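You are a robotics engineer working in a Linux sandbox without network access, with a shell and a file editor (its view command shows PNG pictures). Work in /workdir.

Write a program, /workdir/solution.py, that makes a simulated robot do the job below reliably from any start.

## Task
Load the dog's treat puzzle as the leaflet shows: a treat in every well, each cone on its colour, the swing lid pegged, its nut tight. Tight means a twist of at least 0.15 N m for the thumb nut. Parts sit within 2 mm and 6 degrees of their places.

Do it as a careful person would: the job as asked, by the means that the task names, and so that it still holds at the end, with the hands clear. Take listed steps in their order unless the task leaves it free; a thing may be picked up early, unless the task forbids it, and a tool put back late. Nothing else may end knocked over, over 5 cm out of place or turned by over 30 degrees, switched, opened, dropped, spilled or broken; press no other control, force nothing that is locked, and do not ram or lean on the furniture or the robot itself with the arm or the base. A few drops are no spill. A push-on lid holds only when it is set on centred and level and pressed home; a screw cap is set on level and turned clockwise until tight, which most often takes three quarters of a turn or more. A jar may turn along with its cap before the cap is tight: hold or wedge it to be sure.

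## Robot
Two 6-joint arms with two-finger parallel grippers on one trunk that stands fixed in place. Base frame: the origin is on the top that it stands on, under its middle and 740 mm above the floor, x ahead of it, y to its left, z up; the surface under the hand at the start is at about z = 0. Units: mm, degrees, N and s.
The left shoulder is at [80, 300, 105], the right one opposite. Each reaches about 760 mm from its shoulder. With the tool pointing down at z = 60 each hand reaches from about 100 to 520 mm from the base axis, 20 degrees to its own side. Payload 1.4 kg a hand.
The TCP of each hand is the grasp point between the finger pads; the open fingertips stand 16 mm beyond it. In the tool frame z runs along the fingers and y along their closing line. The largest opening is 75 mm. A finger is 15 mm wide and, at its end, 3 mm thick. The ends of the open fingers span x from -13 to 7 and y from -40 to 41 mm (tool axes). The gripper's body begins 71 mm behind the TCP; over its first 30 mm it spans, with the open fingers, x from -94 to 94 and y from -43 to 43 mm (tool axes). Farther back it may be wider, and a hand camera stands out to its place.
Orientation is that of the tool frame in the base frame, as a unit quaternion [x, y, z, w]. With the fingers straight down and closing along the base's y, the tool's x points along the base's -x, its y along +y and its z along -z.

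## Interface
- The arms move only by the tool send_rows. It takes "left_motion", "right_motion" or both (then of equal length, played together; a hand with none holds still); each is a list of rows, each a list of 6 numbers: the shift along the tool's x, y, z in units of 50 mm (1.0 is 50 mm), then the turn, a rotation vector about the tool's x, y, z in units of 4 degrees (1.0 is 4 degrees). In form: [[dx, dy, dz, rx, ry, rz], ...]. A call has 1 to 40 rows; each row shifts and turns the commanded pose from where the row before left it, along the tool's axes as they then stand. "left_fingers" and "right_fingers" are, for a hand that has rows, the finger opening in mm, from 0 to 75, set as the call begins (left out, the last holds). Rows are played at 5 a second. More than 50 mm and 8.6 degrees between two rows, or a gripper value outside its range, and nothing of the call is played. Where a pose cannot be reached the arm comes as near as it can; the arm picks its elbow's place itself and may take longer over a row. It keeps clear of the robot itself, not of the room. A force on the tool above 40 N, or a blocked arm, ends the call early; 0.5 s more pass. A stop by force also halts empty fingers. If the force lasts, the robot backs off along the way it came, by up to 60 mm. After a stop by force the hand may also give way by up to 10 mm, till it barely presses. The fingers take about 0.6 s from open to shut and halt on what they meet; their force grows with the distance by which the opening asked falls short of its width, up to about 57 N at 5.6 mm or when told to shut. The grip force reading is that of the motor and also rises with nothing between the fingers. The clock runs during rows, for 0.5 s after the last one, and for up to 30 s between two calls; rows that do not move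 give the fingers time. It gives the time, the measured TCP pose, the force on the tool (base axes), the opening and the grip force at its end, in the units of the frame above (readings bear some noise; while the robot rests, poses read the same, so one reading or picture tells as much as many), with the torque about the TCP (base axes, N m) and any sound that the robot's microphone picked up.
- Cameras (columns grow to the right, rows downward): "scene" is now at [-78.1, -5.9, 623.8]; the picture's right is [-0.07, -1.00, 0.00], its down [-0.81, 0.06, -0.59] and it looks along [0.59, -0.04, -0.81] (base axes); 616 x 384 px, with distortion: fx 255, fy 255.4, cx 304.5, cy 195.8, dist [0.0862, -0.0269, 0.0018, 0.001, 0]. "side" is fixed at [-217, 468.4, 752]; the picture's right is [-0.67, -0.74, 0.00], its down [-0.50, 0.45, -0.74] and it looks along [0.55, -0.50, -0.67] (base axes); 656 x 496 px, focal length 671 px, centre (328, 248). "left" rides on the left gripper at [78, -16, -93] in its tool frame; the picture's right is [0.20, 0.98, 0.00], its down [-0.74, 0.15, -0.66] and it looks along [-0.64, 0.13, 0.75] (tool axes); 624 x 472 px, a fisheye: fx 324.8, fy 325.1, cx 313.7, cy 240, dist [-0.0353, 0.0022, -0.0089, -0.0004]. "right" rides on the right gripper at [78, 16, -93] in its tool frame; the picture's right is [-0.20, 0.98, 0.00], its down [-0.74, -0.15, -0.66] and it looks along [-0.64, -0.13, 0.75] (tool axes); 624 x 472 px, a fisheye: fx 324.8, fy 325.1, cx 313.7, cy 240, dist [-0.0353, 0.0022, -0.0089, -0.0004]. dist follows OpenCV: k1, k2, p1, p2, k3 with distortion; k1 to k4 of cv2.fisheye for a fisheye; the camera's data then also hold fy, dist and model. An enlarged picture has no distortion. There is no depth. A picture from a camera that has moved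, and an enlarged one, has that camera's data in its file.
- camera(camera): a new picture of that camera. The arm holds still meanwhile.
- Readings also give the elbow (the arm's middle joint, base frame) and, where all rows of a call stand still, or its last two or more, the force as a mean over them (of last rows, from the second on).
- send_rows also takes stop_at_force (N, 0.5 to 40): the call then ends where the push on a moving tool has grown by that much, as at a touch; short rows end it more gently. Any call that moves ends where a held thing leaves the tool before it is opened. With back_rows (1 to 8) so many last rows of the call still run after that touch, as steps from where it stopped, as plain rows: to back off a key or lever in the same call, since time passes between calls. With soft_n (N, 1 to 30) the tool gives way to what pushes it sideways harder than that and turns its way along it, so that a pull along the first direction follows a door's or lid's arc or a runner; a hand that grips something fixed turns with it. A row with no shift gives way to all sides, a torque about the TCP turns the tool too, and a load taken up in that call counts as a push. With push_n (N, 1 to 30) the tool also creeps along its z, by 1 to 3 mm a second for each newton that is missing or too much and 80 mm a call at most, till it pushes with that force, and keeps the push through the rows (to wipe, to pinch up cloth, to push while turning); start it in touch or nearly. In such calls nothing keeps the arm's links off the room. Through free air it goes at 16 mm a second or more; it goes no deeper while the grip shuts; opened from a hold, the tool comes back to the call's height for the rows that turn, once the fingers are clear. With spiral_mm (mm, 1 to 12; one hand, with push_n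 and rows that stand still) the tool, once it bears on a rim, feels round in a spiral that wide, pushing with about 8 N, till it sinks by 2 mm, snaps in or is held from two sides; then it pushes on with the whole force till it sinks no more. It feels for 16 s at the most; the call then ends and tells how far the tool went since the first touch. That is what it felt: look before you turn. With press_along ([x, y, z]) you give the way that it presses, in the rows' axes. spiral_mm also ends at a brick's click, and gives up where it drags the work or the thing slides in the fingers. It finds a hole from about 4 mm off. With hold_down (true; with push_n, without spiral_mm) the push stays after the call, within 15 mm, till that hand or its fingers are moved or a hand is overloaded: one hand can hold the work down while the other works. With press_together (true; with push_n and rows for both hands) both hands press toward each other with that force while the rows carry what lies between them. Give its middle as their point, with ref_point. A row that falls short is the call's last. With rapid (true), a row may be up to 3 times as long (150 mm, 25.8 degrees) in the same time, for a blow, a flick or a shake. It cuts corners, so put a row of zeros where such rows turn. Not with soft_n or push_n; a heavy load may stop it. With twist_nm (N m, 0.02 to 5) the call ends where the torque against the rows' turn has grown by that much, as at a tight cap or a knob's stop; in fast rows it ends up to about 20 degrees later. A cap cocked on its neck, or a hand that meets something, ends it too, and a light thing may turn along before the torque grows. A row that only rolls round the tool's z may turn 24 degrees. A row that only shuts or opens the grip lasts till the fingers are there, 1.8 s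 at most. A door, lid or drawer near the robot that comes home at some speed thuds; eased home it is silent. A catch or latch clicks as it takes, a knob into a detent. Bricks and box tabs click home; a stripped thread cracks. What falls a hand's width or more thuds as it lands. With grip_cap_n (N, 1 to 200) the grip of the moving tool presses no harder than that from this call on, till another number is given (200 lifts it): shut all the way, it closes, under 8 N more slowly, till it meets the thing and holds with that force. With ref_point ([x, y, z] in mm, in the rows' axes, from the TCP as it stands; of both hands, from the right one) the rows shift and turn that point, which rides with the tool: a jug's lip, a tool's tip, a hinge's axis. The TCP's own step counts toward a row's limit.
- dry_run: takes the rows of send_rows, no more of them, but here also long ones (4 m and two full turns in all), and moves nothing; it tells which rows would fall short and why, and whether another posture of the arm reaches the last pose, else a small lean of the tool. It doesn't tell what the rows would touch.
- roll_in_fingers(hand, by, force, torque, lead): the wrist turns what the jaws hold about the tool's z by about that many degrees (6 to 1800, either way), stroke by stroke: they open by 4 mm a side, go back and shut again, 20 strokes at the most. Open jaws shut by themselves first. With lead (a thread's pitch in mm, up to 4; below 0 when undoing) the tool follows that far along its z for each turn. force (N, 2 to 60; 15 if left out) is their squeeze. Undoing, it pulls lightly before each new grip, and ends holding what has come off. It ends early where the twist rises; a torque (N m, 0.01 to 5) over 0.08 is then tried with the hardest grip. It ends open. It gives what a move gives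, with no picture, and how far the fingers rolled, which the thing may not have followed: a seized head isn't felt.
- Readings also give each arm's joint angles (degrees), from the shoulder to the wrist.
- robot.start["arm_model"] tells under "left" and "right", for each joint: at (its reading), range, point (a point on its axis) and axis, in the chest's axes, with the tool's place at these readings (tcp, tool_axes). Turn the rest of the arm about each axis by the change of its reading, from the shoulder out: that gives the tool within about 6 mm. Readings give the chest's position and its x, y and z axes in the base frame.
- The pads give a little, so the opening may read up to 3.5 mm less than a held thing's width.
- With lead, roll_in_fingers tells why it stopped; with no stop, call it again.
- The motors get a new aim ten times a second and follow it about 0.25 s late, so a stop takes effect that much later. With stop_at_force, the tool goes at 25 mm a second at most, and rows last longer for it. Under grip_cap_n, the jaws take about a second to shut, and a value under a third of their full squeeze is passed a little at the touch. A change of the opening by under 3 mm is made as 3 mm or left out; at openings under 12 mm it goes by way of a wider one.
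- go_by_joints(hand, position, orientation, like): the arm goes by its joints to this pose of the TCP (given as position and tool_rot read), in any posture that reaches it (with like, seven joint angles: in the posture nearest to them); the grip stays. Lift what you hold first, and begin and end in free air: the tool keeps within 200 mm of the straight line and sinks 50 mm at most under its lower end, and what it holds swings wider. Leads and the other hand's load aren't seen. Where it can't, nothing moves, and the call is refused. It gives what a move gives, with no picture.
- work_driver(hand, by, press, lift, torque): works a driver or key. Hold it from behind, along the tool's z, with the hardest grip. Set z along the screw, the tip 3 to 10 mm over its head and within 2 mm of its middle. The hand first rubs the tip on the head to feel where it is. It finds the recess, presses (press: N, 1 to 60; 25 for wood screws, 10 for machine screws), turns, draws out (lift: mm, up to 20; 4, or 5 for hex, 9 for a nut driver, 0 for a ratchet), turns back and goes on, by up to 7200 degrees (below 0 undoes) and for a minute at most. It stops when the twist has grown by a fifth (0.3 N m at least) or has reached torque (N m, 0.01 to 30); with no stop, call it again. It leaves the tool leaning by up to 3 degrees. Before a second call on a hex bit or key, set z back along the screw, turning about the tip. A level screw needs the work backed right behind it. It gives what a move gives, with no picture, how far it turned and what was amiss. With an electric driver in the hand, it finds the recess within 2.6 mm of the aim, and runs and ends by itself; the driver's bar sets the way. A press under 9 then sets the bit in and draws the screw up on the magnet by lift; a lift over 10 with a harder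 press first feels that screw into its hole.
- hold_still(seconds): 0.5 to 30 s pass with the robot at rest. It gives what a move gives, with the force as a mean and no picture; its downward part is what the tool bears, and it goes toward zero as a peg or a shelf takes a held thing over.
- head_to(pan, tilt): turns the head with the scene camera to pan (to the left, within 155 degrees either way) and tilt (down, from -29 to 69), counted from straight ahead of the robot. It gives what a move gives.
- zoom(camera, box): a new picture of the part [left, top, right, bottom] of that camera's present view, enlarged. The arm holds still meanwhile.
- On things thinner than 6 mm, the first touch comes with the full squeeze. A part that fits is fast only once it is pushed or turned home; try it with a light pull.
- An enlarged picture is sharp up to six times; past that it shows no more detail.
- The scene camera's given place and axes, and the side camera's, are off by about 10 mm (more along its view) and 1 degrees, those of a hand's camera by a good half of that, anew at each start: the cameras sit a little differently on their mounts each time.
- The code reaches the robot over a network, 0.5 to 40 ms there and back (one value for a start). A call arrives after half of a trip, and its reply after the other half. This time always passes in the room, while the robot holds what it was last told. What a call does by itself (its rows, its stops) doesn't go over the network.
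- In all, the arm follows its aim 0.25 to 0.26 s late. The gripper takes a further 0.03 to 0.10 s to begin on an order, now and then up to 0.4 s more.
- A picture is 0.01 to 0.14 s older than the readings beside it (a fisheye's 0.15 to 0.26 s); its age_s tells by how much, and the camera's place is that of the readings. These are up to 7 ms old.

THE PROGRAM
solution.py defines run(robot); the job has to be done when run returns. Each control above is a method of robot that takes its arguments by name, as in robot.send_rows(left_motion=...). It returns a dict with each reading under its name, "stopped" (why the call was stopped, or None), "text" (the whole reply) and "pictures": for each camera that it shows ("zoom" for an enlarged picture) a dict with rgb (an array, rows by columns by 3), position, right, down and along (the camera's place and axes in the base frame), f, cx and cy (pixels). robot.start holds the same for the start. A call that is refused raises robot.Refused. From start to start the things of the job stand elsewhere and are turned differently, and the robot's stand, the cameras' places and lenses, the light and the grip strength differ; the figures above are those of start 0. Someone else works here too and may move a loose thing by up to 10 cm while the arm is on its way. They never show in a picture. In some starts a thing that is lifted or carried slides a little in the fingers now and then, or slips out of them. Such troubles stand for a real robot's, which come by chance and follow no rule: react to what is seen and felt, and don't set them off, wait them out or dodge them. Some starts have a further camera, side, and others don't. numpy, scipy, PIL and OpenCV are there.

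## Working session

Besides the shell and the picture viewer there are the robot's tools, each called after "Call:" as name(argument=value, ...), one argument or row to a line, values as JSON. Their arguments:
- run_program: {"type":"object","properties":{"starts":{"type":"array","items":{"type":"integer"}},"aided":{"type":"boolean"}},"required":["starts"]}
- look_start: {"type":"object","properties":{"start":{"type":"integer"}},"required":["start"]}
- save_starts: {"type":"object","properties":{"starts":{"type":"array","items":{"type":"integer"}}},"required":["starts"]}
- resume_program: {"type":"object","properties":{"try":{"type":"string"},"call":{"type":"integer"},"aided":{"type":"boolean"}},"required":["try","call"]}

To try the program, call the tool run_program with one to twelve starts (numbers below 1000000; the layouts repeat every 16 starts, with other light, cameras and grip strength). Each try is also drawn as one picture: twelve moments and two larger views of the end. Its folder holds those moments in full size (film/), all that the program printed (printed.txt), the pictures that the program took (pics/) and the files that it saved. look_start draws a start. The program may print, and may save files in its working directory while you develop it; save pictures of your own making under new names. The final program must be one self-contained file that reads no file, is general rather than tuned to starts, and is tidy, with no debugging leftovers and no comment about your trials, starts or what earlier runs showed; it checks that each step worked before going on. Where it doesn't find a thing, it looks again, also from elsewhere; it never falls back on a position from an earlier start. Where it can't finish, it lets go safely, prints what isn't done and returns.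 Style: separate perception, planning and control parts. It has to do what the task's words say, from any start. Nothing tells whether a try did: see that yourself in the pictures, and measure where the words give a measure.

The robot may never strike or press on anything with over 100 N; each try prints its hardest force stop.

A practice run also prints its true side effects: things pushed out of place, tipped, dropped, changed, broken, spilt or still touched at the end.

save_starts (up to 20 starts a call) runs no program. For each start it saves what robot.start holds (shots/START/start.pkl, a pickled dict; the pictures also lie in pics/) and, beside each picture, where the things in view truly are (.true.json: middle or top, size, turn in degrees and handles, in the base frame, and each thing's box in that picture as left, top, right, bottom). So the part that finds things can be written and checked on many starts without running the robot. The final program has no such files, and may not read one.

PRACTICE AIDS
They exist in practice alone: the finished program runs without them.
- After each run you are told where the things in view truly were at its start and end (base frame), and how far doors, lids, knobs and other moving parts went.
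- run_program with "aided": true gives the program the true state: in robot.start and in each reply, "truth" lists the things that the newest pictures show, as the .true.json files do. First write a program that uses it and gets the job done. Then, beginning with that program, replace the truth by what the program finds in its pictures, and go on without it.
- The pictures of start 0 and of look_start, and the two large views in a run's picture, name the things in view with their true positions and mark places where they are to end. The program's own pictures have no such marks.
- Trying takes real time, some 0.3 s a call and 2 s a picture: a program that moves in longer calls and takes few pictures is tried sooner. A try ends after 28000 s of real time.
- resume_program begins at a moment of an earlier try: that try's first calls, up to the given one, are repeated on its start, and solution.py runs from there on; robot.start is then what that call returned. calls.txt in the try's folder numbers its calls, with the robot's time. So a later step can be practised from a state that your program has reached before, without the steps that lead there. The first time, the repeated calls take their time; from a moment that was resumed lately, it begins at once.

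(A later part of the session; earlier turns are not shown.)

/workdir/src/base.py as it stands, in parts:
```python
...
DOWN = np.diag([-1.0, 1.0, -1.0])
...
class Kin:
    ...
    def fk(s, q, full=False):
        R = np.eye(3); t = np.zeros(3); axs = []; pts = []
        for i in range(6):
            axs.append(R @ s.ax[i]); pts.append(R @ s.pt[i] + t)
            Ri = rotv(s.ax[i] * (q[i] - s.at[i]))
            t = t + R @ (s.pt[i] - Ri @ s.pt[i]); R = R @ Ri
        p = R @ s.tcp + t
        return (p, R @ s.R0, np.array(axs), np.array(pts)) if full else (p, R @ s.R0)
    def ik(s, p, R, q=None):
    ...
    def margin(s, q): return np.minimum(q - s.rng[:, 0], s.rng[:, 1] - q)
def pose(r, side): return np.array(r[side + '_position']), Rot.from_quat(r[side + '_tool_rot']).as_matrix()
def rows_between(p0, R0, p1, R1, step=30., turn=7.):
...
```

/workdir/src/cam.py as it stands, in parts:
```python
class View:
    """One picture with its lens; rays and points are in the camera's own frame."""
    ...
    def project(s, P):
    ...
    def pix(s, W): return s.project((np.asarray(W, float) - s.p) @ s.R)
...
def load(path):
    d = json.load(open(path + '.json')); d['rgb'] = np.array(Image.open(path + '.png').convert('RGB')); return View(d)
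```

View /workdir/tmp/m.png

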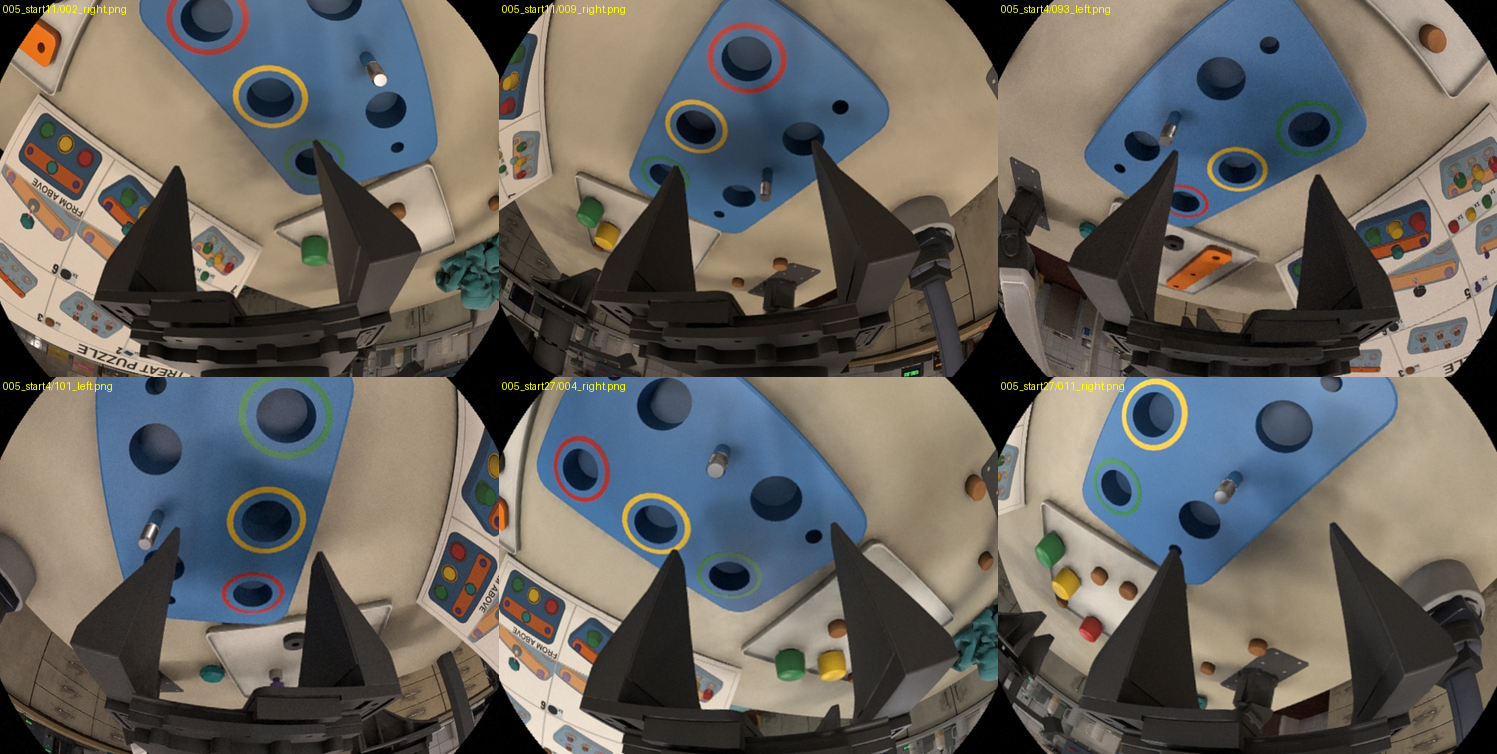

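```bash
cd /workdir; cat > src/geo.py <<'EOF'
import numpy as np, cv2, pickle, json
from scipy.spatial.transform import Rotation as Rot
from scipy.ndimage import gaussian_filter1d
np.set_printoptions(precision=2, suppress=True, linewidth=160)
def rotv(v): return Rot.from_rotvec(np.asarray(v, float), degrees=True).as_matrix()
def rotz(deg): return rotv([0, 0, deg])
def vec(R): return Rot.from_matrix(R[:3, :3]).as_rotvec(degrees=True)
def frame(R=None, p=(0, 0, 0)):
    T = np.eye(4); T[:3, 3] = p
    if R is not None: T[:3, :3] = R
    return T
def inv(T): return frame(T[:3, :3].T, -T[:3, :3].T @ T[:3, 3])
def apply(T, P): return np.asarray(P, float) @ T[:3, :3].T + T[:3, 3]
def nudge(x): return frame(rotv(x[3:6]), x[:3])
def ramp(x, a, b): return np.clip((x - a) / (b - a), 0, 1)
COLOURS = dict(blue=(212, 16, .22), red=(2, 11, .33), yellow=(46, 11, .48), green=(125, 32, .2), brown=(25, 7, .44),
               orange=(24, 9, .55), purple=(275, 28, .25), teal=(178, 14, .3))
def likeness(rgb, name):
    hsv = cv2.cvtColor(np.asarray(rgb, np.float32) / 255, cv2.COLOR_RGB2HSV)
    hue, width, sat = COLOURS[name]
    off = np.abs((hsv[..., 0] - hue + 180) % 360 - 180)
    return ramp(off, width + 3, width - 3) * ramp(hsv[..., 1], sat - .05, sat + .05) * ramp(hsv[..., 2], .04, .09)
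STEP = 0.5
def profiles(view, uv, n, reach):
    t = np.arange(-reach - 4, reach + 4.01, STEP)
    side = np.c_[-n[:, 1], n[:, 0]]
    out = 0
    for s in (-0.8, 0, 0.8):
        at = ((uv + s * side)[:, None] + n[:, None] * t[None, :, None]).astype(np.float32)
        out = out + cv2.remap(view.img, at[..., 0], at[..., 1], cv2.INTER_LINEAR, borderMode=cv2.BORDER_REPLICATE)
    return t, out / 3
def peak(t, strength, score):
    k = np.clip(np.argmax(score, 1), 1, len(t) - 2); i = np.arange(len(k))
    a, b, c = strength[i, k - 1], strength[i, k], strength[i, k + 1]
    return t[k] + STEP * np.clip(0.5 * (a - c) / np.minimum(a - 2 * b + c, -1e-6), -1, 1), score[i, k]
def crests(g):
    m = np.zeros(g.shape, bool); m[:, 1:-1] = (g[:, 1:-1] >= g[:, :-2]) & (g[:, 1:-1] > g[:, 2:]); return m
def shifted(a, px): return np.roll(a, -int(round(px / STEP)), axis=1)
SIGNAL = dict(red=(1, 0, -1), yellow=(.7, .3, -1), green=(0, 1, -1), hole=(0, -.4, -.6))
def board_edges(view, uv, n, kind, reach):
    """n points from the feature out onto the blue top."""
    t, prof = profiles(view, uv, n, reach)
    g = -gaussian_filter1d(prof @ np.array(SIGNAL[kind], np.float32), 0.8 / STEP, axis=1, order=1) / STEP
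    blue = likeness(prof, 'blue')
    gate = shifted(blue, 2.5) * shifted(blue if kind == 'hole' else np.maximum(likeness(prof, kind), .6 * (1 - blue)), -2)
    rel = g / (shifted(prof[..., 2], 2.5) + 10)
    score = np.minimum(rel / .05, 1 + rel) * gate * crests(g) * (np.abs(t) <= reach) * (1 - .4 * np.abs(t) / reach)
    d, s = peak(t, g, score)
    return d, s > .3
def circle(c, r, n):
    a = (np.arange(n) + .5) * 2 * np.pi / n
    out = np.c_[np.cos(a), np.sin(a), 0 * a]
    return np.asarray(c, float) + r * out, out
def visible(view, P, uv):
    h, w = view.img.shape[:2]
    ok = (uv[:, 0] > 4) & (uv[:, 0] < w - 5) & (uv[:, 1] > 4) & (uv[:, 1] < h - 5)
    return ok & (P[:, 2] > 0.55 * np.linalg.norm(P, axis=1))
def normals(view, T, P, N):
    uv = view.project(apply(T, P))
    tan = view.project(apply(T, P + .1 * np.cross([0, 0, 1], N))) - uv
    n = np.c_[tan[:, 1], -tan[:, 0]]; n /= np.linalg.norm(n, axis=1)[:, None] + 1e-12
    return uv, n * np.sign(np.sum(n * (view.project(apply(T, P + .1 * N)) - uv), 1))[:, None]
G0 = dict(rx=75., ry=-40., rin=23.5, rout=27.5, rw=17.3, wx=48., wy=36., px=90., rp=6.5)
def board_model(g):
    out = []
    for x, name in ((-g['rx'], 'red'), (0, 'yellow'), (g['rx'], 'green')):
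        P, N = circle([x, g['ry'], 0], g['rout'], 48); out.append((name, P, N))
        P, N = circle([x, g['ry'], 0], g['rin'], 40); out.append((name, P, -N))
        out.append(('hole',) + circle([x, g['ry'], 0], g['rw'], 32))
    for s in (-1, 1):
        out.append(('hole',) + circle([s * g['wx'], g['wy'], 0], g['rw'], 48))
        out.append(('hole',) + circle([s * g['px'], g['wy'], 0], g['rp'], 24))
    return out
def match_board(view, T, model, reach):
    idx, tgt, nn = [], [], []; base = 0; seen = 0
    for kind, P, N in model:
        uv, n = normals(view, T, P, N)
        v = np.flatnonzero(visible(view, apply(T, P), uv)); seen += len(v)
        if len(v):
            d, ok = board_edges(view, uv[v], n[v], kind, reach)
            idx.append(base + v[ok]); tgt.append((uv[v] + d[:, None] * n[v])[ok]); nn.append(n[v][ok])
        base += len(P)
    return np.concatenate(idx), np.vstack(tgt), np.vstack(nn), seen
def solve(res, x, scale, prior=None, iters=5):
    x = np.array(x, float); W = np.zeros((len(x), len(x))) if prior is None else np.diag(1 / np.asarray(prior, float) ** 2)
    for _ in range(iters):
        r = res(x); Jm = np.stack([(res(x + e) - r) / 1e-3 for e in 1e-3 * np.eye(len(x))], 1)
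        w = 1 / (1 + (r / scale) ** 2) ** 2 / scale ** 2
        H = Jm.T @ (Jm * w[:, None]) + W + 1e-9 * np.eye(len(x))
        x -= np.linalg.solve(H, Jm.T @ (w * r) + W @ x)
    return x, res(x), H
def fit_board(view, T, model, reaches=(12, 8, 4, 2)):
    P = np.vstack([m[1] for m in model])
    for reach in reaches:
        i, tgt, n, seen = match_board(view, T, model, reach)
        x, r, H = solve(lambda x: np.sum((view.project(apply(T @ nudge(x), P[i])) - tgt) * n, 1), np.zeros(6), reach * .4, [10, 10, 10, 3, 3, 3])
        T = T @ nudge(x)
    return T, r, seen, (i, tgt, n)
def search_board(view, Tcam, centre, span, yaws, z=30., mm=2.):
    k = int((span + 150) / mm); ax = np.arange(-k, k + 1) * mm
    X, Y = np.meshgrid(ax + centre[0], ax + centre[1], indexing='ij')
    Pc = apply(inv(Tcam), np.stack([X, Y, 0 * X + z], -1)); uv = view.project(Pc).astype(np.float32)
    uv[Pc[..., 2] < 0.3 * np.linalg.norm(Pc, axis=-1)] = -10
    flat = cv2.remap(view.img, uv[..., 0], uv[..., 1], cv2.INTER_LINEAR)
    maps = {c: likeness(flat, c) for c in ('blue', 'red', 'yellow', 'green')}
    b = flat[..., 2]; top = cv2.morphologyEx(b, cv2.MORPH_CLOSE, np.ones((21, 21)))
    maps['hole'] = maps['blue'] * ramp(b / (top + 1), .8, .55)
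    maps['pale'] = (1 - maps['blue']) * ramp(flat[..., 0], 50, 90)
    maps = {c: cv2.GaussianBlur(m, (0, 0), 1.2) for c, m in maps.items()}
    h = int(148 / mm); t = np.arange(-h, h + 1) * mm; U, V = np.meshgrid(t, t, indexing='ij'); best = (-1e9,)
    for yaw in yaws:
        c, s = np.cos(np.radians(yaw)), np.sin(np.radians(yaw)); u, v = c * U + s * V, c * V - s * U
        inside = (np.abs(u) < 120) & (np.abs(v) < 76)
        tpl = dict(blue=inside * .25 - .25, pale=inside * -.25, hole=0 * u)
        tpl['blue'] = inside * .15
        for x, name in ((-75, 'red'), (0, 'yellow'), (75, 'green')):
            r = np.hypot(u - x, v + 40); tpl[name] = 5. * (np.abs(r - 25.5) < 3.5); tpl['hole'] += r < 17
        tpl['hole'] += (np.hypot(np.abs(u) - 48, v - 36) < 17) + 2 * (np.hypot(np.abs(u) - 90, v - 36) < 7)
        score = sum(cv2.matchTemplate(maps[c], tpl[c].astype(np.float32), cv2.TM_CCORR) for c in tpl)
        i, j = np.unravel_index(score.argmax(), score.shape)
        if score[i, j] > best[0]: best = (score[i, j], frame(rotz(yaw), [X[i + h, j + h], Y[i + h, j + h], z]))
    return best
EOF
sed -i 's/        s.rgb = np.asarray(pic\[.rgb.\])/        s.rgb = np.asarray(pic["rgb"]); s.img = s.rgb.astype(np.float32)/; s/        s.p = np.array(pic\[.position.\], float)/        s.p = np.array(pic["position"], float); s.T = frame(s.R, s.p)/' src/cam.py
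cat > tmp/fit1.py <<'EOF'
exec(open('src/base.py').read()); exec(open('src/geo.py').read()); exec(open('src/cam.py').read())
import glob,sys
out={}
for run in ('005_start11','005_start4','005_start27'):
    log,st=pickle.load(open(f'runs/{run}/log.pkl','rb'))
    B=[t for t in st['truth'] if t['name']=='puzzle board'][0]
    files=sorted(f[:-4] for f in glob.glob(f'runs/{run}/pics/*.png') if '/000_' not in f)
    L=[e for e in log if 'pic' in e]; assert len(L)==len(files)
    t0=time.time()
    for e,f in zip(L,files):
        v=load(f); sc,Tb=search_board(v,v.T,B['centre'][:2],40,B['yaw']+np.arange(-8,9,2))
        T,r,seen,m=fit_board(v,inv(v.T)@Tb,board_model(G0))
        e.update(T=T,m=m,f=f,inl=(np.abs(r)<1).sum(),seen=seen)
        W=v.T@T
        if e['tag']=='pose' and run=='005_start11': print(f[-9:],int(sc),seen,len(r),e['inl'],'%.2f'%np.median(np.abs(r)),W[:3,3],vec(W[:3,:3]@rotz(-B['yaw'])))
    print(run,time.time()-t0,sorted(round(e['inl']/e['seen'],2) for e in L)[:8])
    out[run]=(L,st)
pickle.dump(out,open('tmp/fit1.pkl','wb'))
EOF
python3 tmp/fit1.py
```

```text
002_right 2730 413 380 380 0.14 [275.29  -4.43  25.34] [ 0.82  0.1  -0.96]
004_right 3070 494 486 486 0.17 [269.94  -6.36  24.51] [ 0.52  0.27 -0.99]
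007_right 2992 462 441 441 0.15 [273.04  -3.29  25.12] [ 0.71  0.17 -0.86]
009_right 3109 504 452 452 0.15 [274.29  -2.84  24.88] [ 0.57  0.18 -1.18]
011_right 2567 384 352 352 0.16 [273.25  -3.09  25.36] [ 0.82  0.27 -0.97]
014_right 3214 502 486 486 0.15 [274.66  -3.87  24.93] [ 0.61  0.14 -1.18]
016_right 2017 294 268 268 0.14 [269.51  -4.29  24.49] [ 0.58  0.34 -0.89]
018_right 2853 504 457 457 0.19 [274.27  -5.12  24.31] [ 0.55  0.4  -1.12]
021_right 2732 504 436 436 0.15 [274.34  -5.95  24.39] [ 0.6   0.42 -1.13]
023_right 3125 504 466 464 0.13 [274.23  -2.27  25.58] [ 0.66 -0.13 -0.93]
026_right 3104 442 442 442 0.16 [272.74  -5.02  24.96] [ 0.81  0.21 -1.19]
028_right 2944 434 434 434 0.13 [275.18  -7.05  24.86] [ 0.72  0.17 -1.03]
030_right 2859 469 409 409 0.14 [274.3   -6.53  24.91] [ 0.62  0.05 -0.81]
033_right 2943 504 465 463 0.18 [271.03  -4.63  24.43] [ 0.68  0.37 -0.89]
035_right 2858 445 436 436 0.15 [273.22  -5.69  24.51] [ 0.67  0.14 -1.15]
038_right 2797 504 431 430 0.15 [274.3   -4.02  25.08] [ 0.56 -0.04 -0.86]
/092_left 2924 387 381 381 0.15 [269.2  -13.25  30.76] [-1.9   1.86  2.45]
/095_left 3515 504 497 495 0.17 [273.39 -12.4   31.18] [-1.86  1.69  2.78]
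/097_left 3553 504 496 496 0.17 [268.99  -8.14  28.99] [-1.6   1.82  2.7 ]
/100_left 2458 330 330 330 0.13 [276.02  -5.09  31.49] [-1.57  0.91  2.92]
/103_left 3222 477 430 430 0.15 [266.02 -13.63  30.28] [-1.6   1.82  2.62]
/105_left 3476 504 481 481 0.15 [268.37 -13.16  30.16] [-1.78  1.88  2.54]
/108_left 3275 504 479 479 0.20 [272.14  -1.56  30.89] [-1.79  0.84  3.07]
/110_left 3274 455 448 448 0.14 [274.08  -4.01  30.41] [-1.35  1.18  2.89]
/113_left 3393 504 484 484 0.21 [272.3  -11.62  31.09] [-1.77  1.86  2.45]
/115_left 3396 478 455 454 0.18 [268.63 -13.36  30.57] [-1.84  2.17  2.31]
/117_left 2715 360 360 360 0.14 [273.75 -11.25  31.94] [-1.91  1.86  2.79]
/120_left 3391 504 469 468 0.19 [273.35 -10.75  30.95] [-1.87  1.6   2.59]
/122_left 3457 504 491 491 0.17 [269.42  -9.19  29.52] [-1.82  1.97  2.51]
/124_left 3319 504 474 472 0.15 [271.19 -15.4   32.36] [-1.96  1.88  2.56]
/127_left 2727 504 388 388 0.23 [275.82  -7.14  31.02] [-1.92  1.37  2.52]
/129_left 2708 504 414 412 0.20 [269.72  -0.85  29.3 ] [-1.45  1.25  2.74]
005_start11 9.015410900115967 [np.float64(0.77), np.float64(0.82), np.float64(0.85), np.float64(0.87), np.float64(0.87), np.float64(0.9), np.float64(0.9), np.float64(0.91)]
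005_start4 8.929867267608643 [np.float64(0.72), np.float64(0.79), np.float64(0.86), np.float64(0.87), np.float64(0.87), np.float64(0.88), np.float64(0.88), np.float64(0.88)]
005_start27 8.664158582687378 [np.float64(0.75), np.float64(0.77), np.float64(0.84), np.float64(0.85), np.float64(0.87), np.float64(0.88), np.float64(0.89), np.float64(0.9)]
```

```bash
cd /workdir; cat > tmp/fit2.py <<'EOF'
exec(open('src/base.py').read()); exec(open('src/geo.py').read()); exec(open('src/cam.py').read())
from scipy.optimize import least_squares
out=pickle.load(open('tmp/fit1.pkl','rb'))
keys=['rin','rout','rw','wx','wy','px','rp']
for run,(L,st) in out.items():
  for side in ('right','left'):
    E=[e for e in L if e['tag']=='pose' and e['side']==side]; V=[load(e['f']) for e in E]
    def res(x):
        g=dict(G0); g.update(zip(keys,x[:7])); P=np.vstack([m[1] for m in board_model(g)]); o=[]
        for k,(e,v) in enumerate(zip(E,V)):
            i,tgt,n=e['m']; uv=v.project(apply(e['T']@nudge(x[10+6*k:16+6*k]),P[i]))
            uv=(uv-v.c)*(1+x[9]/100)+v.c+x[7:9]
            o.append(np.sum((uv-tgt)*n,1))
        return np.concatenate(o)
    x0=np.r_[[G0[k] for k in keys],np.zeros(3+6*len(E))]
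    s=least_squares(res,x0,loss='soft_l1',f_scale=.3,max_nfev=6)
    print(run,side,dict(zip(keys,s.x[:7].round(2).tolist())),s.x[7:10],np.median(np.abs(s.fun)).round(3))
EOF
python3 tmp/fit2.py
```

```text
005_start11 right {'rin': 23.26, 'rout': 27.46, 'rw': 17.29, 'wx': 48.01, 'wy': 36.0, 'px': 90.04, 'rp': 6.38} [1.94 1.46 0.08] 0.093
005_start11 left {'rin': 23.24, 'rout': 27.46, 'rw': 17.28, 'wx': 47.93, 'wy': 36.0, 'px': 89.91, 'rp': 6.38} [ 1.59  0.77 -0.13] 0.113
005_start4 right {'rin': 23.25, 'rout': 27.46, 'rw': 17.19, 'wx': 48.01, 'wy': 35.99, 'px': 90.04, 'rp': 6.24} [1.82 1.33 0.02] 0.119
005_start4 left {'rin': 23.23, 'rout': 27.48, 'rw': 17.27, 'wx': 47.91, 'wy': 36.02, 'px': 89.87, 'rp': 6.37} [ 1.64  0.74 -0.27] 0.123
005_start27 right {'rin': 23.26, 'rout': 27.46, 'rw': 17.28, 'wx': 48.0, 'wy': 36.0, 'px': 90.04, 'rp': 6.35} [1.88 1.4  0.05] 0.101
005_start27 left {'rin': 23.24, 'rout': 27.47, 'rw': 17.15, 'wx': 47.88, 'wy': 35.99, 'px': 89.88, 'rp': 6.19} [ 1.06  0.45 -0.28] 0.154
```

```bash
cd /workdir; cat > tmp/fit3.py <<'EOF'
exec(open('src/base.py').read()); exec(open('src/geo.py').read()); exec(open('src/cam.py').read())
from scipy.optimize import least_squares
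out=pickle.load(open('tmp/fit1.pkl','rb'))
def grav(K,q):
    p,R,axs,pts=K.fk(q,True)
    masses=[(1.5,(pts[1]+pts[2])/2,1),(1.0,(pts[2]+pts[3])/2,2),(.45,pts[3],3),(.4,pts[4],4),(.9,p-R[:,2]*100,5)]
    return np.array([sum(m*9.81e-3*axs[i]@np.cross(c-pts[i],[0,0,-1]) for m,c,l in masses if l>=i) for i in range(6)])
for run,(L,st) in out.items():
  B=[t for t in st['truth'] if t['name']=='puzzle board'][0]
  for side in ('right','left'):
    K=Kin(st,side); E=[e for e in L if e['side']==side]
    qp=K.at
    for e in E:
        e['q']=np.array(e['r'][side+'_joint angles'])[J]; _,_,e['axs'],e['pts']=K.fk(e['q'],True); e['g']=grav(K,e['q'])
        e['dir']=np.sign(e['q']-qp); qp=e['q']
        pic=e['pic']; e['C']=frame(Rot.from_matrix(np.array([pic['right'],pic['down'],pic['along']]).T).as_matrix(),pic['position'])
    P=[e for e in E if e['tag'] in('pose','base')]
    def err(e,x,mode):
        dq=x[:6]+(x[16:22]*e['g'] if mode>0 else 0)+(x[22:28]*e['dir'] if mode>1 else 0)
        T=np.eye(4)
        for i in range(6):
            R=rotv(e['axs'][i]*dq[i]); T=T@frame(R,e['pts'][i]-R@e['pts'][i])
        Tb=frame(rotz(B['yaw']+x[15]),np.r_[B['centre'][:2],30]+x[12:15])
        pred=T@e['C']@nudge(x[6:12]); meas=Tb@inv(e['T'])
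        return np.r_[meas[:3,3]-pred[:3,3],vec(meas[:3,:3]@pred[:3,:3].T)]
    for mode in (0,1,2):
        sig=np.r_[[3]*6,[6]*3,[1]*3,.3,.3,3,.3,[.5]*6,[.5]*6]
        s=least_squares(lambda x:np.r_[np.concatenate([err(e,x,mode)/[.3,.3,.3,.1,.1,.1] for e in P]),x/sig],np.zeros(28))
        R=np.array([err(e,s.x,mode) for e in P])
        print(run,side,mode,'rms',R.std(0),'dq',s.x[:6],'cam',s.x[6:12],'bz %.1f'%s.x[14],s.x[16:22] if mode else '',s.x[22:28] if mode>1 else '')
    if run=='005_start11' and side=='right':
      for e in E:
        if e['tag'].startswith('step') or e['tag']=='base':
            p,R=pose(e['r'],side); a=np.degrees(np.arctan2(p[1]+300,p[0]-60))
            print(e['tag'],'read-cmd',rotz(-a)@(p-e['pc']),vec(R@e['Rc'].T),'true-model',err(e,s.x,1), 'campos-moved',np.round(np.linalg.norm(apply(inv(frame(R,p)),e['C'][:3,3])-[78,16,-93]),1))
EOF
python3 tmp/fit3.py
```

```text
005_start11 right 0 rms [0.7  0.48 0.41 0.08 0.08 0.15] dq [ 0.28  0.46  0.42 -0.44  0.32 -1.02] cam [ 1.85  6.04 -9.13 -0.1   0.15 -0.19] bz 1.0  
005_start11 right 1 rms [0.66 0.49 0.37 0.09 0.06 0.14] dq [ 0.31  0.33 -1.35 -0.42  0.36 -0.99] cam [ 1.67  4.87 -8.31  0.14  0.15 -0.22] bz 0.2 [0.   0.01 0.29 0.45 0.58 0.79] 
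005_start11 right 2 rms [0.35 0.26 0.29 0.09 0.08 0.07] dq [ 0.31  0.67 -0.32 -0.66  0.37 -0.96] cam [ 1.82  6.52 -9.41  0.    0.17 -0.22] bz 0.6 [-0.   -0.01  0.14  0.16  0.29 -0.12] [-0.15  0.   -0.03 -0.01 -0.07 -0.04]
base read-cmd [ 0.75 -1.55 -0.2 ] [ 0.   -0.26  0.19] true-model [ 0.73 -0.42 -0.16 -0.07 -0.1  -0.22] campos-moved 0.4
step[1, 0, 0] read-cmd [-0.11 -1.58 -0.2 ] [ 0.   -0.26  0.19] true-model [ 0.77 -0.34 -0.08 -0.07 -0.09 -0.21] campos-moved 0.4
step[1, 0, 0] read-cmd [ 0.35 -1.39  0.  ] [ 0.   -0.26  0.19] true-model [ 0.78 -0.27 -0.34 -0.03 -0.11 -0.21] campos-moved 0.6
step[1, 0, 0] read-cmd [-0.59 -1.48 -0.1 ] [ 0.16 -0.31  0.19] true-model [ 0.72 -0.2  -0.2  -0.05 -0.09 -0.2 ] campos-moved 0.6
step[1, 0, 0] read-cmd [ 0.11 -1.61  0.  ] [ 0.16 -0.31  0.19] true-model [ 0.58 -0.09 -0.36 -0.06 -0.13 -0.19] campos-moved 0.5
step[-1, 0, 0] read-cmd [ 1.21 -1.41  0.1 ] [ 0.21 -0.41  0.19] true-model [ 0.65 -0.17 -0.32 -0.08 -0.1  -0.21] campos-moved 0.6
step[-1, 0, 0] read-cmd [ 1.3  -1.33 -0.7 ] [ 0.   -0.26  0.19] true-model [ 0.54 -0.08 -0.21 -0.1  -0.07 -0.17] campos-moved 0.6
step[-1, 0, 0] read-cmd [ 0.89 -0.74 -1.8 ] [-0.26 -0.    0.19] true-model [ 0.73 -0.16 -0.37 -0.11 -0.07 -0.19] campos-moved 0.6
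step[-1, 0, 0] read-cmd [-0.46 -1.07 -4.  ] [-0.62  0.2   0.19] true-model [ 0.62 -0.13 -0.42 -0.13 -0.07 -0.17] campos-moved 0.4
step[0, 1, 0] read-cmd [-0.51 -1.49 -3.5 ] [-0.62  0.2   0.19] true-model [ 0.73 -0.14 -0.49 -0.07 -0.09 -0.2 ] campos-moved 0.5
step[0, 1, 0] read-cmd [-0.26 -0.95 -3.7 ] [-0.56  0.1   0.19] true-model [ 0.56 -0.01 -0.5  -0.12 -0.08 -0.19] campos-moved 1.0
step[0, 1, 0] read-cmd [-0.25 -1.45 -2.7 ] [-0.41  0.05  0.19] true-model [ 0.83 -0.31 -0.53 -0.08 -0.09 -0.19] campos-moved 0.5
step[0, 1, 0] read-cmd [-0.27 -1.23 -2.7 ] [-0.41  0.05  0.19] true-model [ 0.83 -0.06 -0.46 -0.1  -0.06 -0.18] campos-moved 0.7
step[0, -1, 0] read-cmd [-0.26 -0.23 -2.7 ] [-0.41  0.05  0.19] true-model [ 0.79 -0.05 -0.56 -0.09 -0.07 -0.18] campos-moved 0.8
step[0, -1, 0] read-cmd [-0.26 -0.09 -2.8 ] [-0.41  0.05  0.08] true-model [ 0.3   0.25 -0.54 -0.08 -0.07 -0.09] campos-moved 0.7
step[0, -1, 0] read-cmd [-0.15  0.24 -2.9 ] [-0.41  0.05  0.08] true-model [-0.21  0.49 -0.42 -0.09 -0.07 -0.  ] campos-moved 0.7
step[0, -1, 0] read-cmd [-0.16  0.74 -2.8 ] [-0.41  0.05  0.08] true-model [-0.48  0.61 -0.42 -0.1  -0.1   0.01] campos-moved 0.7
step[0, 0, -2] read-cmd [-0.34  0.99 -2.3 ] [-0.41  0.05  0.08] true-model [-0.39  0.66 -0.37 -0.12 -0.08  0.01] campos-moved 1.0
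step[0, 0, -2] read-cmd [-0.43  0.43 -0.8 ] [-0.41  0.05  0.08] true-model [-0.55  0.55 -0.29 -0.1  -0.07  0.04] campos-moved 0.7
step[0, 0, -2] read-cmd [-0.48  0.15 -0.9 ] [-0.41  0.05  0.08] true-model [-0.18  0.7  -0.33 -0.12 -0.11  0.02] campos-moved 0.7
step[0, 0, 2] read-cmd [-0.09  0.3  -2.4 ] [-0.41  0.05  0.08] true-model [ 0.14  0.73 -0.45 -0.06 -0.14 -0.02] campos-moved 0.9
step[0, 0, 2] read-cmd [ 0.02  0.14 -3.4 ] [-0.41  0.05  0.08] true-model [-0.04  0.61 -0.62 -0.06 -0.12 -0.01] campos-moved 0.9
step[0, 0, 2] read-cmd [-0.31  0.27 -4.3 ] [-0.41  0.05  0.08] true-model [-0.02  0.84 -0.66 -0.03 -0.14 -0.  ] campos-moved 0.9
005_start11 left 0 rms [0.85 0.53 0.78 0.16 0.17 0.16] dq [ 0.67  0.31 -0.07 -0.07  1.88 -2.17] cam [-2.26  0.81 -9.47  0.36 -0.02  0.42] bz 5.3  
005_start11 left 1 rms [0.84 0.51 0.76 0.16 0.17 0.15] dq [ 0.67  0.39  1.65 -0.03  1.9  -2.13] cam [-2.25  0.74 -9.28  0.26 -0.06  0.41] bz 5.2 [ 0.   -0.01 -0.31  0.27 -0.28  0.76] 
005_start11 left 2 rms [0.59 0.42 0.63 0.13 0.16 0.07] dq [ 0.67  0.9   2.03 -0.01  1.88 -2.17] cam [-2.51  1.06 -9.06  0.22 -0.06  0.39] bz 5.1 [-0.   -0.05 -0.39  0.11 -0.4   0.  ] [-0.15  0.08 -0.02 -0.02 -0.05 -0.03]
005_start4 right 0 rms [0.56 0.41 0.7  0.13 0.1  0.19] dq [ 0.26  0.12  0.26 -0.13  0.56  0.11] cam [ 2.59  0.74  0.32 -0.04 -0.28 -0.35] bz 3.1  
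005_start4 right 1 rms [0.48 0.42 0.67 0.14 0.09 0.17] dq [ 0.3  -0.3  -0.9   0.    0.59  0.15] cam [ 2.4  -0.77  1.65  0.17 -0.29 -0.37] bz 2.4 [0.   0.03 0.18 0.58 0.49 0.89] 
005_start4 right 2 rms [0.39 0.21 0.59 0.12 0.08 0.06] dq [ 0.28  0.04  0.59 -0.09  0.56  0.14] cam [ 2.53  0.8   0.86 -0.03 -0.28 -0.38] bz 3.2 [ 0.    0.   -0.06  0.26  0.09 -0.  ] [-0.13  0.02 -0.04 -0.06 -0.08 -0.07]
005_start4 left 0 rms [0.49 0.41 0.99 0.16 0.08 0.15] dq [ 0.35 -0.24  1.4  -1.44  0.41  0.01] cam [ 0.74  0.41 -5.62  0.06 -0.15 -0.5 ] bz 2.1  
005_start4 left 1 rms [0.45 0.39 0.86 0.17 0.09 0.14] dq [ 0.35 -1.14  2.62 -1.02  0.42  0.02] cam [ 0.68 -0.86 -4.43  0.18 -0.14 -0.5 ] bz 2.8 [-0.    0.08 -0.28  0.71  0.29  0.84] 
005_start4 left 2 rms [0.28 0.34 0.76 0.15 0.05 0.09] dq [ 0.34 -0.94  2.47 -0.7   0.37  0.15] cam [ 0.85 -0.53 -4.2   0.1  -0.27 -0.35] bz 4.2 [ 0.    0.06 -0.3   0.34  0.03  0.14] [-0.1  -0.01 -0.1  -0.09 -0.09 -0.02]
005_start27 right 0 rms [0.65 0.48 0.52 0.09 0.08 0.18] dq [ 0.29  0.35  0.16 -0.1   0.32 -1.85] cam [-0.83  1.36  7.97  0.16 -0.29 -0.36] bz 3.4  
005_start27 right 1 rms [0.58 0.5  0.48 0.1  0.06 0.16] dq [ 0.32 -0.01 -0.33  0.02  0.35 -1.84] cam [-0.95 -0.1   9.12  0.41 -0.31 -0.36] bz 2.9 [0.   0.02 0.05 0.6  0.64 0.85] 
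005_start27 right 2 rms [0.31 0.31 0.41 0.08 0.08 0.08] dq [ 0.32  0.24  0.53 -0.09  0.36 -1.81] cam [-0.83  1.55  8.06  0.29 -0.29 -0.35] bz 3.9 [-0.    0.01 -0.09  0.29  0.38  0.02] [-0.15 -0.02 -0.04 -0.04 -0.07 -0.03]
005_start27 left 0 rms [0.87 0.6  0.87 0.13 0.21 0.15] dq [ 0.81  0.26 -0.21  0.14  1.92 -2.26] cam [-0.85  8.94  8.38  0.39 -0.16  0.05] bz 8.3  
005_start27 left 1 rms [0.85 0.58 0.79 0.14 0.21 0.14] dq [ 0.82  0.19  3.03  0.19  1.94 -2.26] cam [-0.9   9.06  8.47  0.28 -0.18  0.02] bz 8.4 [-0.    0.   -0.57  0.36 -0.25  0.38] 
005_start27 left 2 rms [0.6  0.46 0.66 0.12 0.2  0.1 ] dq [ 0.82  0.54  3.26  0.38  1.89 -2.26] cam [-0.98  8.96  9.44  0.13 -0.22  0.07] bz 8.2 [ 0.   -0.03 -0.64  0.   -0.62 -0.26] [-0.15  0.03 -0.06 -0.09 -0.07 -0.01]
```

```bash
cd /workdir
cat > exp/e3.py <<'EOF'
def run(robot):
    st=robot.start; log=[]
    T={t['name']:t for t in st['truth']}
    cmd={s:pose(st,s) for s in('left','right')}; K={s:Kin(st,s) for s in cmd}
    def go(side,p,R,**kw):
        pc,Rc=cmd[side]
        r=robot.send_rows(**{side+'_motion':rows_between(pc,Rc,np.array(p,float),R)+[[0]*6]*3},**kw); cmd[side]=(np.array(p,float),R)
        if r['stopped']: print('STOP',r['text'])
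        return r
    def az(side,p): return np.degrees(np.arctan2(p[1]-K[side].pt[0][1],p[0]-K[side].pt[0][0]))
    for side,sg in(('left',1),('right',-1)):
        p=np.array([200,sg*90,100.]); R=rotz(az(side,p))@rotv([0,12,0])@DOWN
        for w in (75,40,0):
            r=go(side,p,R,**{side+'_fingers':w}); print(side,w,r[side+'_gripper_width'])
            robot.camera(camera=side); robot.zoom(camera=side,box=[183,120,443,317])
        go(side,[330,sg*300,110],DOWN,**{side+'_fingers':75})
    if len(st['truth']) and abs(T['puzzle board']['centre'][0]-295)<2:
        for side,names in(('right',['locking peg','spacer ring','thumb nut','swing lid']),('left',['round dog treat','yellow hiding cone'])):
            for n in names:
                c=np.array(T[n]['centre']); R=rotz(az(side,c))@rotv([0,-25,0])@DOWN
                p=c+rotz(az(side,c))@[-35,0,0]; p[2]=70
                go(side,np.r_[p[:2],100],R); go(side,p,R)
                v=View(robot.camera(camera=side)['pictures'][side]); u=v.pix(c)
                robot.zoom(camera=side,box=[int(x) for x in np.clip([u[0]-75,u[1]-57,u[0]+75,u[1]+57],0,[624,472,624,472])])
                go(side,np.r_[p[:2],100],R)
            go(side,[330,K[side].pt[0][1],110],DOWN)
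        side='left'
        for p in ([141,333,24],[9,224,24],[113,205,24]):
          for tilt,roll in((0,0),(0,90),(10,0),(20,0),(30,0),(15,60),(20,45)):
            a=az(side,p); R=rotz(a+roll)@rotv([0,tilt,0])@DOWN; pc,Rc=cmd[side]; rows=[]
            way=[(np.array([60,300,0])+rotz(a*k/3)@[220,0,100],rotz(a*k/3)@DOWN) for k in range(4)]+[(np.r_[p[:2],60]+rotz(a)@[30,0,0],R),(np.array(p,float),R)]
            for w in way:
                rows+=rows_between(pc,Rc,*w,step=100,turn=40); pc,Rc=w
            q,e=K[side].ik(np.array(p,float),R,[-a,0,130,50,90,0])
            print(p,tilt,roll,q,len(rows),robot.dry_run(left_motion=rows,left_fingers=40)['text'][:300])
    for side,sg in(('left',1),('right',-1)):
        for a in (30,60,90):
            go(side,np.array([60,sg*300,0])+rotz(sg*a)@[260,0,150],rotz(sg*a)@rotv([0,-10,0])@DOWN)
    robot.camera(camera='scene')
    robot.head_to(pan=0,tilt=62); robot.camera(camera='scene')
EOF
cat src/base.py src/geo.py src/cam.py exp/e3.py > solution.py
```

```text
(no output)
```

Call:
run_program(
  starts=[4,11,27],
  aided=true,
)

```text
start 4: the program ran to its end; ended at 64 s after 82 calls; force stops 0; side effects: none; picture: runs/006_start4/film.png
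truly, at the start (base frame, mm): puzzle board middle [295.0, -14.0, 33.0], turned 70.0 degrees; round dog treat middle [356.0, 380.0, 12.0], turned -156.0 degrees; round dog treat middle [109.0, 181.0, 8.0], turned -32.0 degrees; round dog treat middle [214.0, 352.0, 8.0], turned -99.0 degrees; round dog treat middle [397.0, 179.0, 12.0], turned 108.0 degrees; round dog treat middle [358.0, 283.0, 12.0], turned -87.0 degrees; red hiding cone middle [449.0, 394.0, 25.0], turned 92.0 degrees; yellow hiding cone middle [428.0, 272.0, 24.0], turned 57.0 degrees; green hiding cone middle [293.0, 195.0, 24.0], turned 27.0 degrees; swing lid middle [399.0, -316.0, 10.0], turned -94.0 degrees; spacer ring middle [334.0, -232.0, 9.0], turned -94.0 degrees; locking peg middle [293.0, -330.0, 25.0], turned -94.0 degrees; locking peg middle [289.0, -392.0, 25.0], turned -94.0 degrees; thumb nut middle [194.0, -296.0, 11.0], turned -65.0 degrees; treat puzzle parts tray middle [350.0, 285.0, 6.0], turned -90.0 degrees; treat puzzle parts tray middle [339.0, -313.0, 9.0], turned -94.0 degrees
truly, at the end (base frame, mm): puzzle board middle [295.0, -14.0, 33.0], turned 70.0 degrees; round dog treat middle [356.0, 380.0, 12.0], turned -156.0 degrees; round dog treat middle [109.0, 181.0, 8.0], turned -32.0 degrees; round dog treat middle [214.0, 352.0, 8.0], turned -99.0 degrees; round dog treat middle [397.0, 179.0, 12.0], turned 108.0 degrees; round dog treat middle [358.0, 283.0, 12.0], turned -87.0 degrees; red hiding cone middle [449.0, 394.0, 25.0], turned 92.0 degrees; yellow hiding cone middle [428.0, 272.0, 24.0], turned 57.0 degrees; green hiding cone middle [293.0, 195.0, 24.0], turned 27.0 degrees; swing lid middle [399.0, -316.0, 10.0], turned -94.0 degrees; spacer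 ring middle [334.0, -232.0, 9.0], turned -94.0 degrees; locking peg middle [293.0, -330.0, 25.0], turned -94.0 degrees; locking peg middle [289.0, -392.0, 25.0], turned -94.0 degrees; thumb nut middle [194.0, -296.0, 11.0], turned -65.0 degrees; teal t-shirt middle [184.0, 596.0, 46.0], its own corners (two of the hem, then the upper outer ends) [[141.0, 498.0, 2.0], [160.0, 530.0, 1.0], [224.0, 500.0, 30.0], [209.0, 500.0, 4.0]], the middle of its top edge [205.0, 655.0, 79.0], 13% lying open; treat puzzle parts tray middle [339.0, -313.0, 9.0], turned -94.0 degrees
d meet the robot's body; short by 51.0 mm and 14.0 degrees; no clear posture reaches the last pose from here)
[9, 224, 24] 20 0 [123.87  -4.1  139.84  64.26  90.     0.01] 10 left hand would fall short: row 6, 7, 8, 9, 10 (row 6: the arm would meet the robot's body; short by 51.0 mm and 14.0 degrees; no clear posture reaches the last pose from here)
[9, 224, 24] 30 0 [123.87   7.03 135.21  67.76  89.99   0.  ] 10 left hand would fall short: row 6, 7, 8, 9, 10 (row 6: the arm would meet the robot's body; short by 51.0 mm and 14.0 degrees; no clear posture reaches the last pose from here)
[9, 224, 24] 15 60 [ 94.98 -16.68 146.94  62.66  82.31  30.25] 10 left hand would fall short: row 6, 7, 8, 9, 10 (row 6: the arm would meet the robot's body; short by 51.0 mm and 14.0 degrees; no clear posture reaches the last pose from here)
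[9, 224, 24] 20 45 [100.53  -7.92 143.02  63.59  82.74  20.47] 10 left hand would fall short: row 6, 7, 8, 9, 10 (row 6: the arm would meet the robot's body; short by 51.0 mm and 14.0 degrees; no clear posture reaches the last pose from here)
[113, 205, 24] 0 0 [ 60.85 -23.55 146.46  57.09  90.     0.01] 6 left hand would fall short: row 5, 6 (row 5: the arm would meet the robot's body; short by 6.0 mm and 0.0 degrees; no clear posture reaches the last pose from here; it does with the tool turned by [26.0, 15.0, 0.0] degrees about the base axes)
[113, 205, 24] 0 90 [ 38.8  -34.03 151.43  62.6   90.    67.96] 8 left hand would fall short: row 8 (row 8: the arm would meet the robot's body; short by 45.0 mm and 0.0 degrees; no clear posture reaches the last pose from here)
[113, 205, 24] 10 0 [ 60.85 -11.53 141.32  60.21  90.     0.01] 6 left hand would fall short: row 6 (row 6: the arm would meet the robot's body; short by 33.0 mm and 0.0 degrees; no clear posture reaches the last pose from here; it does with the tool turned by [14.0, -4.0, -2.0] degrees about the base axes)
[113, 205, 24] 20 0 [ 60.85  -0.26 136.18  64.08  90.     0.  ] 6 left hand would fall short: row 6 (row 6: the arm would meet the robot's body; short by 13.0 mm and 0.0 degrees; no clear posture reaches the last pose from here; it does with the tool turned by [4.0, 14.0, 4.0] degrees about the base axes)
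[113, 205, 24] 30 0 [ 60.85  10.42 131.14  68.44  90.     0.  ] 6 every row is in reach
[113, 205, 24] 15 60 [ 34.8  -12.85 144.23  61.15  81.69  33.04] 7 every row is in reach
[113, 205, 24] 20 45 [ 39.56  -4.28 139.82  62.88  82.09  22.43] 7 every row is in reach

start 11: the program ran to its end; ended at 33 s after 29 calls; force stops 0; side effects: none; picture: runs/006_start11/film.png
truly, at the start (base frame, mm): puzzle board middle [271.0, -5.0, 33.0], turned 78.0 degrees; round dog treat middle [300.0, 221.0, 12.0], turned 151.0 degrees; round dog treat middle [141.0, 333.0, 8.0], turned -135.0 degrees; round dog treat middle [113.0, 205.0, 8.0], turned -94.0 degrees; round dog treat middle [448.0, 394.0, 12.0], turned 53.0 degrees; round dog treat middle [349.0, 228.0, 12.0], turned 81.0 degrees; red hiding cone middle [364.0, 394.0, 24.0], turned 30.0 degrees; yellow hiding cone middle [412.0, 285.0, 24.0], turned -90.0 degrees; green hiding cone middle [440.0, 225.0, 24.0], turned -80.0 degrees; swing lid middle [412.0, -314.0, 10.0], turned -93.0 degrees; spacer ring middle [347.0, -230.0, 9.0], turned -93.0 degrees; locking peg middle [306.0, -328.0, 25.0], turned -93.0 degrees; locking peg middle [302.0, -390.0, 25.0], turned -93.0 degrees; thumb nut middle [183.0, -248.0, 11.0], turned -168.0 degrees; treat puzzle parts tray middle [350.0, 285.0, 6.0], turned -90.0 degrees; treat puzzle parts tray middle [352.0, -311.0, 9.0], turned -93.0 degrees
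truly, at the end (base frame, mm): puzzle board middle [271.0, -5.0, 33.0], turned 78.0 degrees; round dog treat middle [300.0, 221.0, 12.0], turned 151.0 degrees; round dog treat middle [141.0, 333.0, 8.0], turned -135.0 degrees; round dog treat middle [113.0, 205.0, 8.0], turned -94.0 degrees; round dog treat middle [448.0, 394.0, 12.0], turned 53.0 degrees; round dog treat middle [349.0, 228.0, 12.0], turned 81.0 degrees; red hiding cone middle [364.0, 394.0, 24.0], turned 30.0 degrees; yellow hiding cone middle [412.0, 285.0, 24.0], turned -90.0 degrees; green hiding cone middle [440.0, 225.0, 24.0], turned -80.0 degrees; swing lid middle [412.0, -314.0, 10.0], turned -93.0 degrees; spacer ring middle [347.0, -230.0, 9.0], turned -93.0 degrees; locking peg middle [306.0, -328.0, 25.0], turned -93.0 degrees; locking peg middle [302.0, -390.0, 25.0], turned -93.0 degrees; thumb nut middle [183.0, -248.0, 11.0], turned -168.0 degrees; teal t-shirt middle [184.0, 596.0, 46.0], its own corners (two of the hem, then the upper outer ends) [[141.0, 498.0, 2.0], [160.0, 530.0, 1.0], [224.0, 500.0, 30.0], [209.0, 500.0, 4.0]], the middle of its top edge [205.0, 655.0, 79.0], 13% lying open; treat puzzle parts tray middle [352.0, -311.0, 9.0], turned -93.0 degrees
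left 75 74.9
left 40 40.1
left 0 0.0
right 75 74.9
right 40 40.1
right 0 0.0

start 27: the program ran to its end; ended at 32 s after 29 calls; force stops 0; side effects: none; picture: runs/006_start27/film.png
truly, at the start (base frame, mm): puzzle board middle [271.0, -5.0, 33.0], turned 78.0 degrees; round dog treat middle [300.0, 221.0, 12.0], turned 151.0 degrees; round dog treat middle [141.0, 333.0, 8.0], turned -135.0 degrees; round dog treat middle [113.0, 205.0, 8.0], turned -94.0 degrees; round dog treat middle [448.0, 394.0, 12.0], turned 53.0 degrees; round dog treat middle [349.0, 228.0, 12.0], turned 81.0 degrees; red hiding cone middle [364.0, 394.0, 24.0], turned 30.0 degrees; yellow hiding cone middle [412.0, 285.0, 24.0], turned -90.0 degrees; green hiding cone middle [440.0, 225.0, 24.0], turned -80.0 degrees; swing lid middle [412.0, -314.0, 10.0], turned -93.0 degrees; spacer ring middle [347.0, -230.0, 9.0], turned -93.0 degrees; locking peg middle [306.0, -328.0, 25.0], turned -93.0 degrees; locking peg middle [302.0, -390.0, 25.0], turned -93.0 degrees; thumb nut middle [183.0, -248.0, 11.0], turned -168.0 degrees; treat puzzle parts tray middle [350.0, 285.0, 6.0], turned -90.0 degrees; treat puzzle parts tray middle [352.0, -311.0, 9.0], turned -93.0 degrees
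truly, at the end (base frame, mm): puzzle board middle [271.0, -5.0, 33.0], turned 78.0 degrees; round dog treat middle [300.0, 221.0, 12.0], turned 151.0 degrees; round dog treat middle [141.0, 333.0, 8.0], turned -135.0 degrees; round dog treat middle [113.0, 205.0, 8.0], turned -94.0 degrees; round dog treat middle [448.0, 394.0, 12.0], turned 53.0 degrees; round dog treat middle [349.0, 228.0, 12.0], turned 81.0 degrees; red hiding cone middle [364.0, 394.0, 24.0], turned 30.0 degrees; yellow hiding cone middle [412.0, 285.0, 24.0], turned -90.0 degrees; green hiding cone middle [440.0, 225.0, 24.0], turned -80.0 degrees; swing lid middle [412.0, -314.0, 10.0], turned -93.0 degrees; spacer ring middle [347.0, -230.0, 9.0], turned -93.0 degrees; locking peg middle [306.0, -328.0, 25.0], turned -93.0 degrees; locking peg middle [302.0, -390.0, 25.0], turned -93.0 degrees; thumb nut middle [183.0, -248.0, 11.0], turned -168.0 degrees; teal t-shirt middle [184.0, 596.0, 46.0], its own corners (two of the hem, then the upper outer ends) [[141.0, 498.0, 2.0], [160.0, 530.0, 1.0], [224.0, 500.0, 30.0], [209.0, 500.0, 4.0]], the middle of its top edge [205.0, 655.0, 79.0], 13% lying open; treat puzzle parts tray middle [352.0, -311.0, 9.0], turned -93.0 degrees
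left 75 75.1
left 40 40.0
left 0 0.0
right 75 75.1
right 40 40.0
right 0 0.0
```

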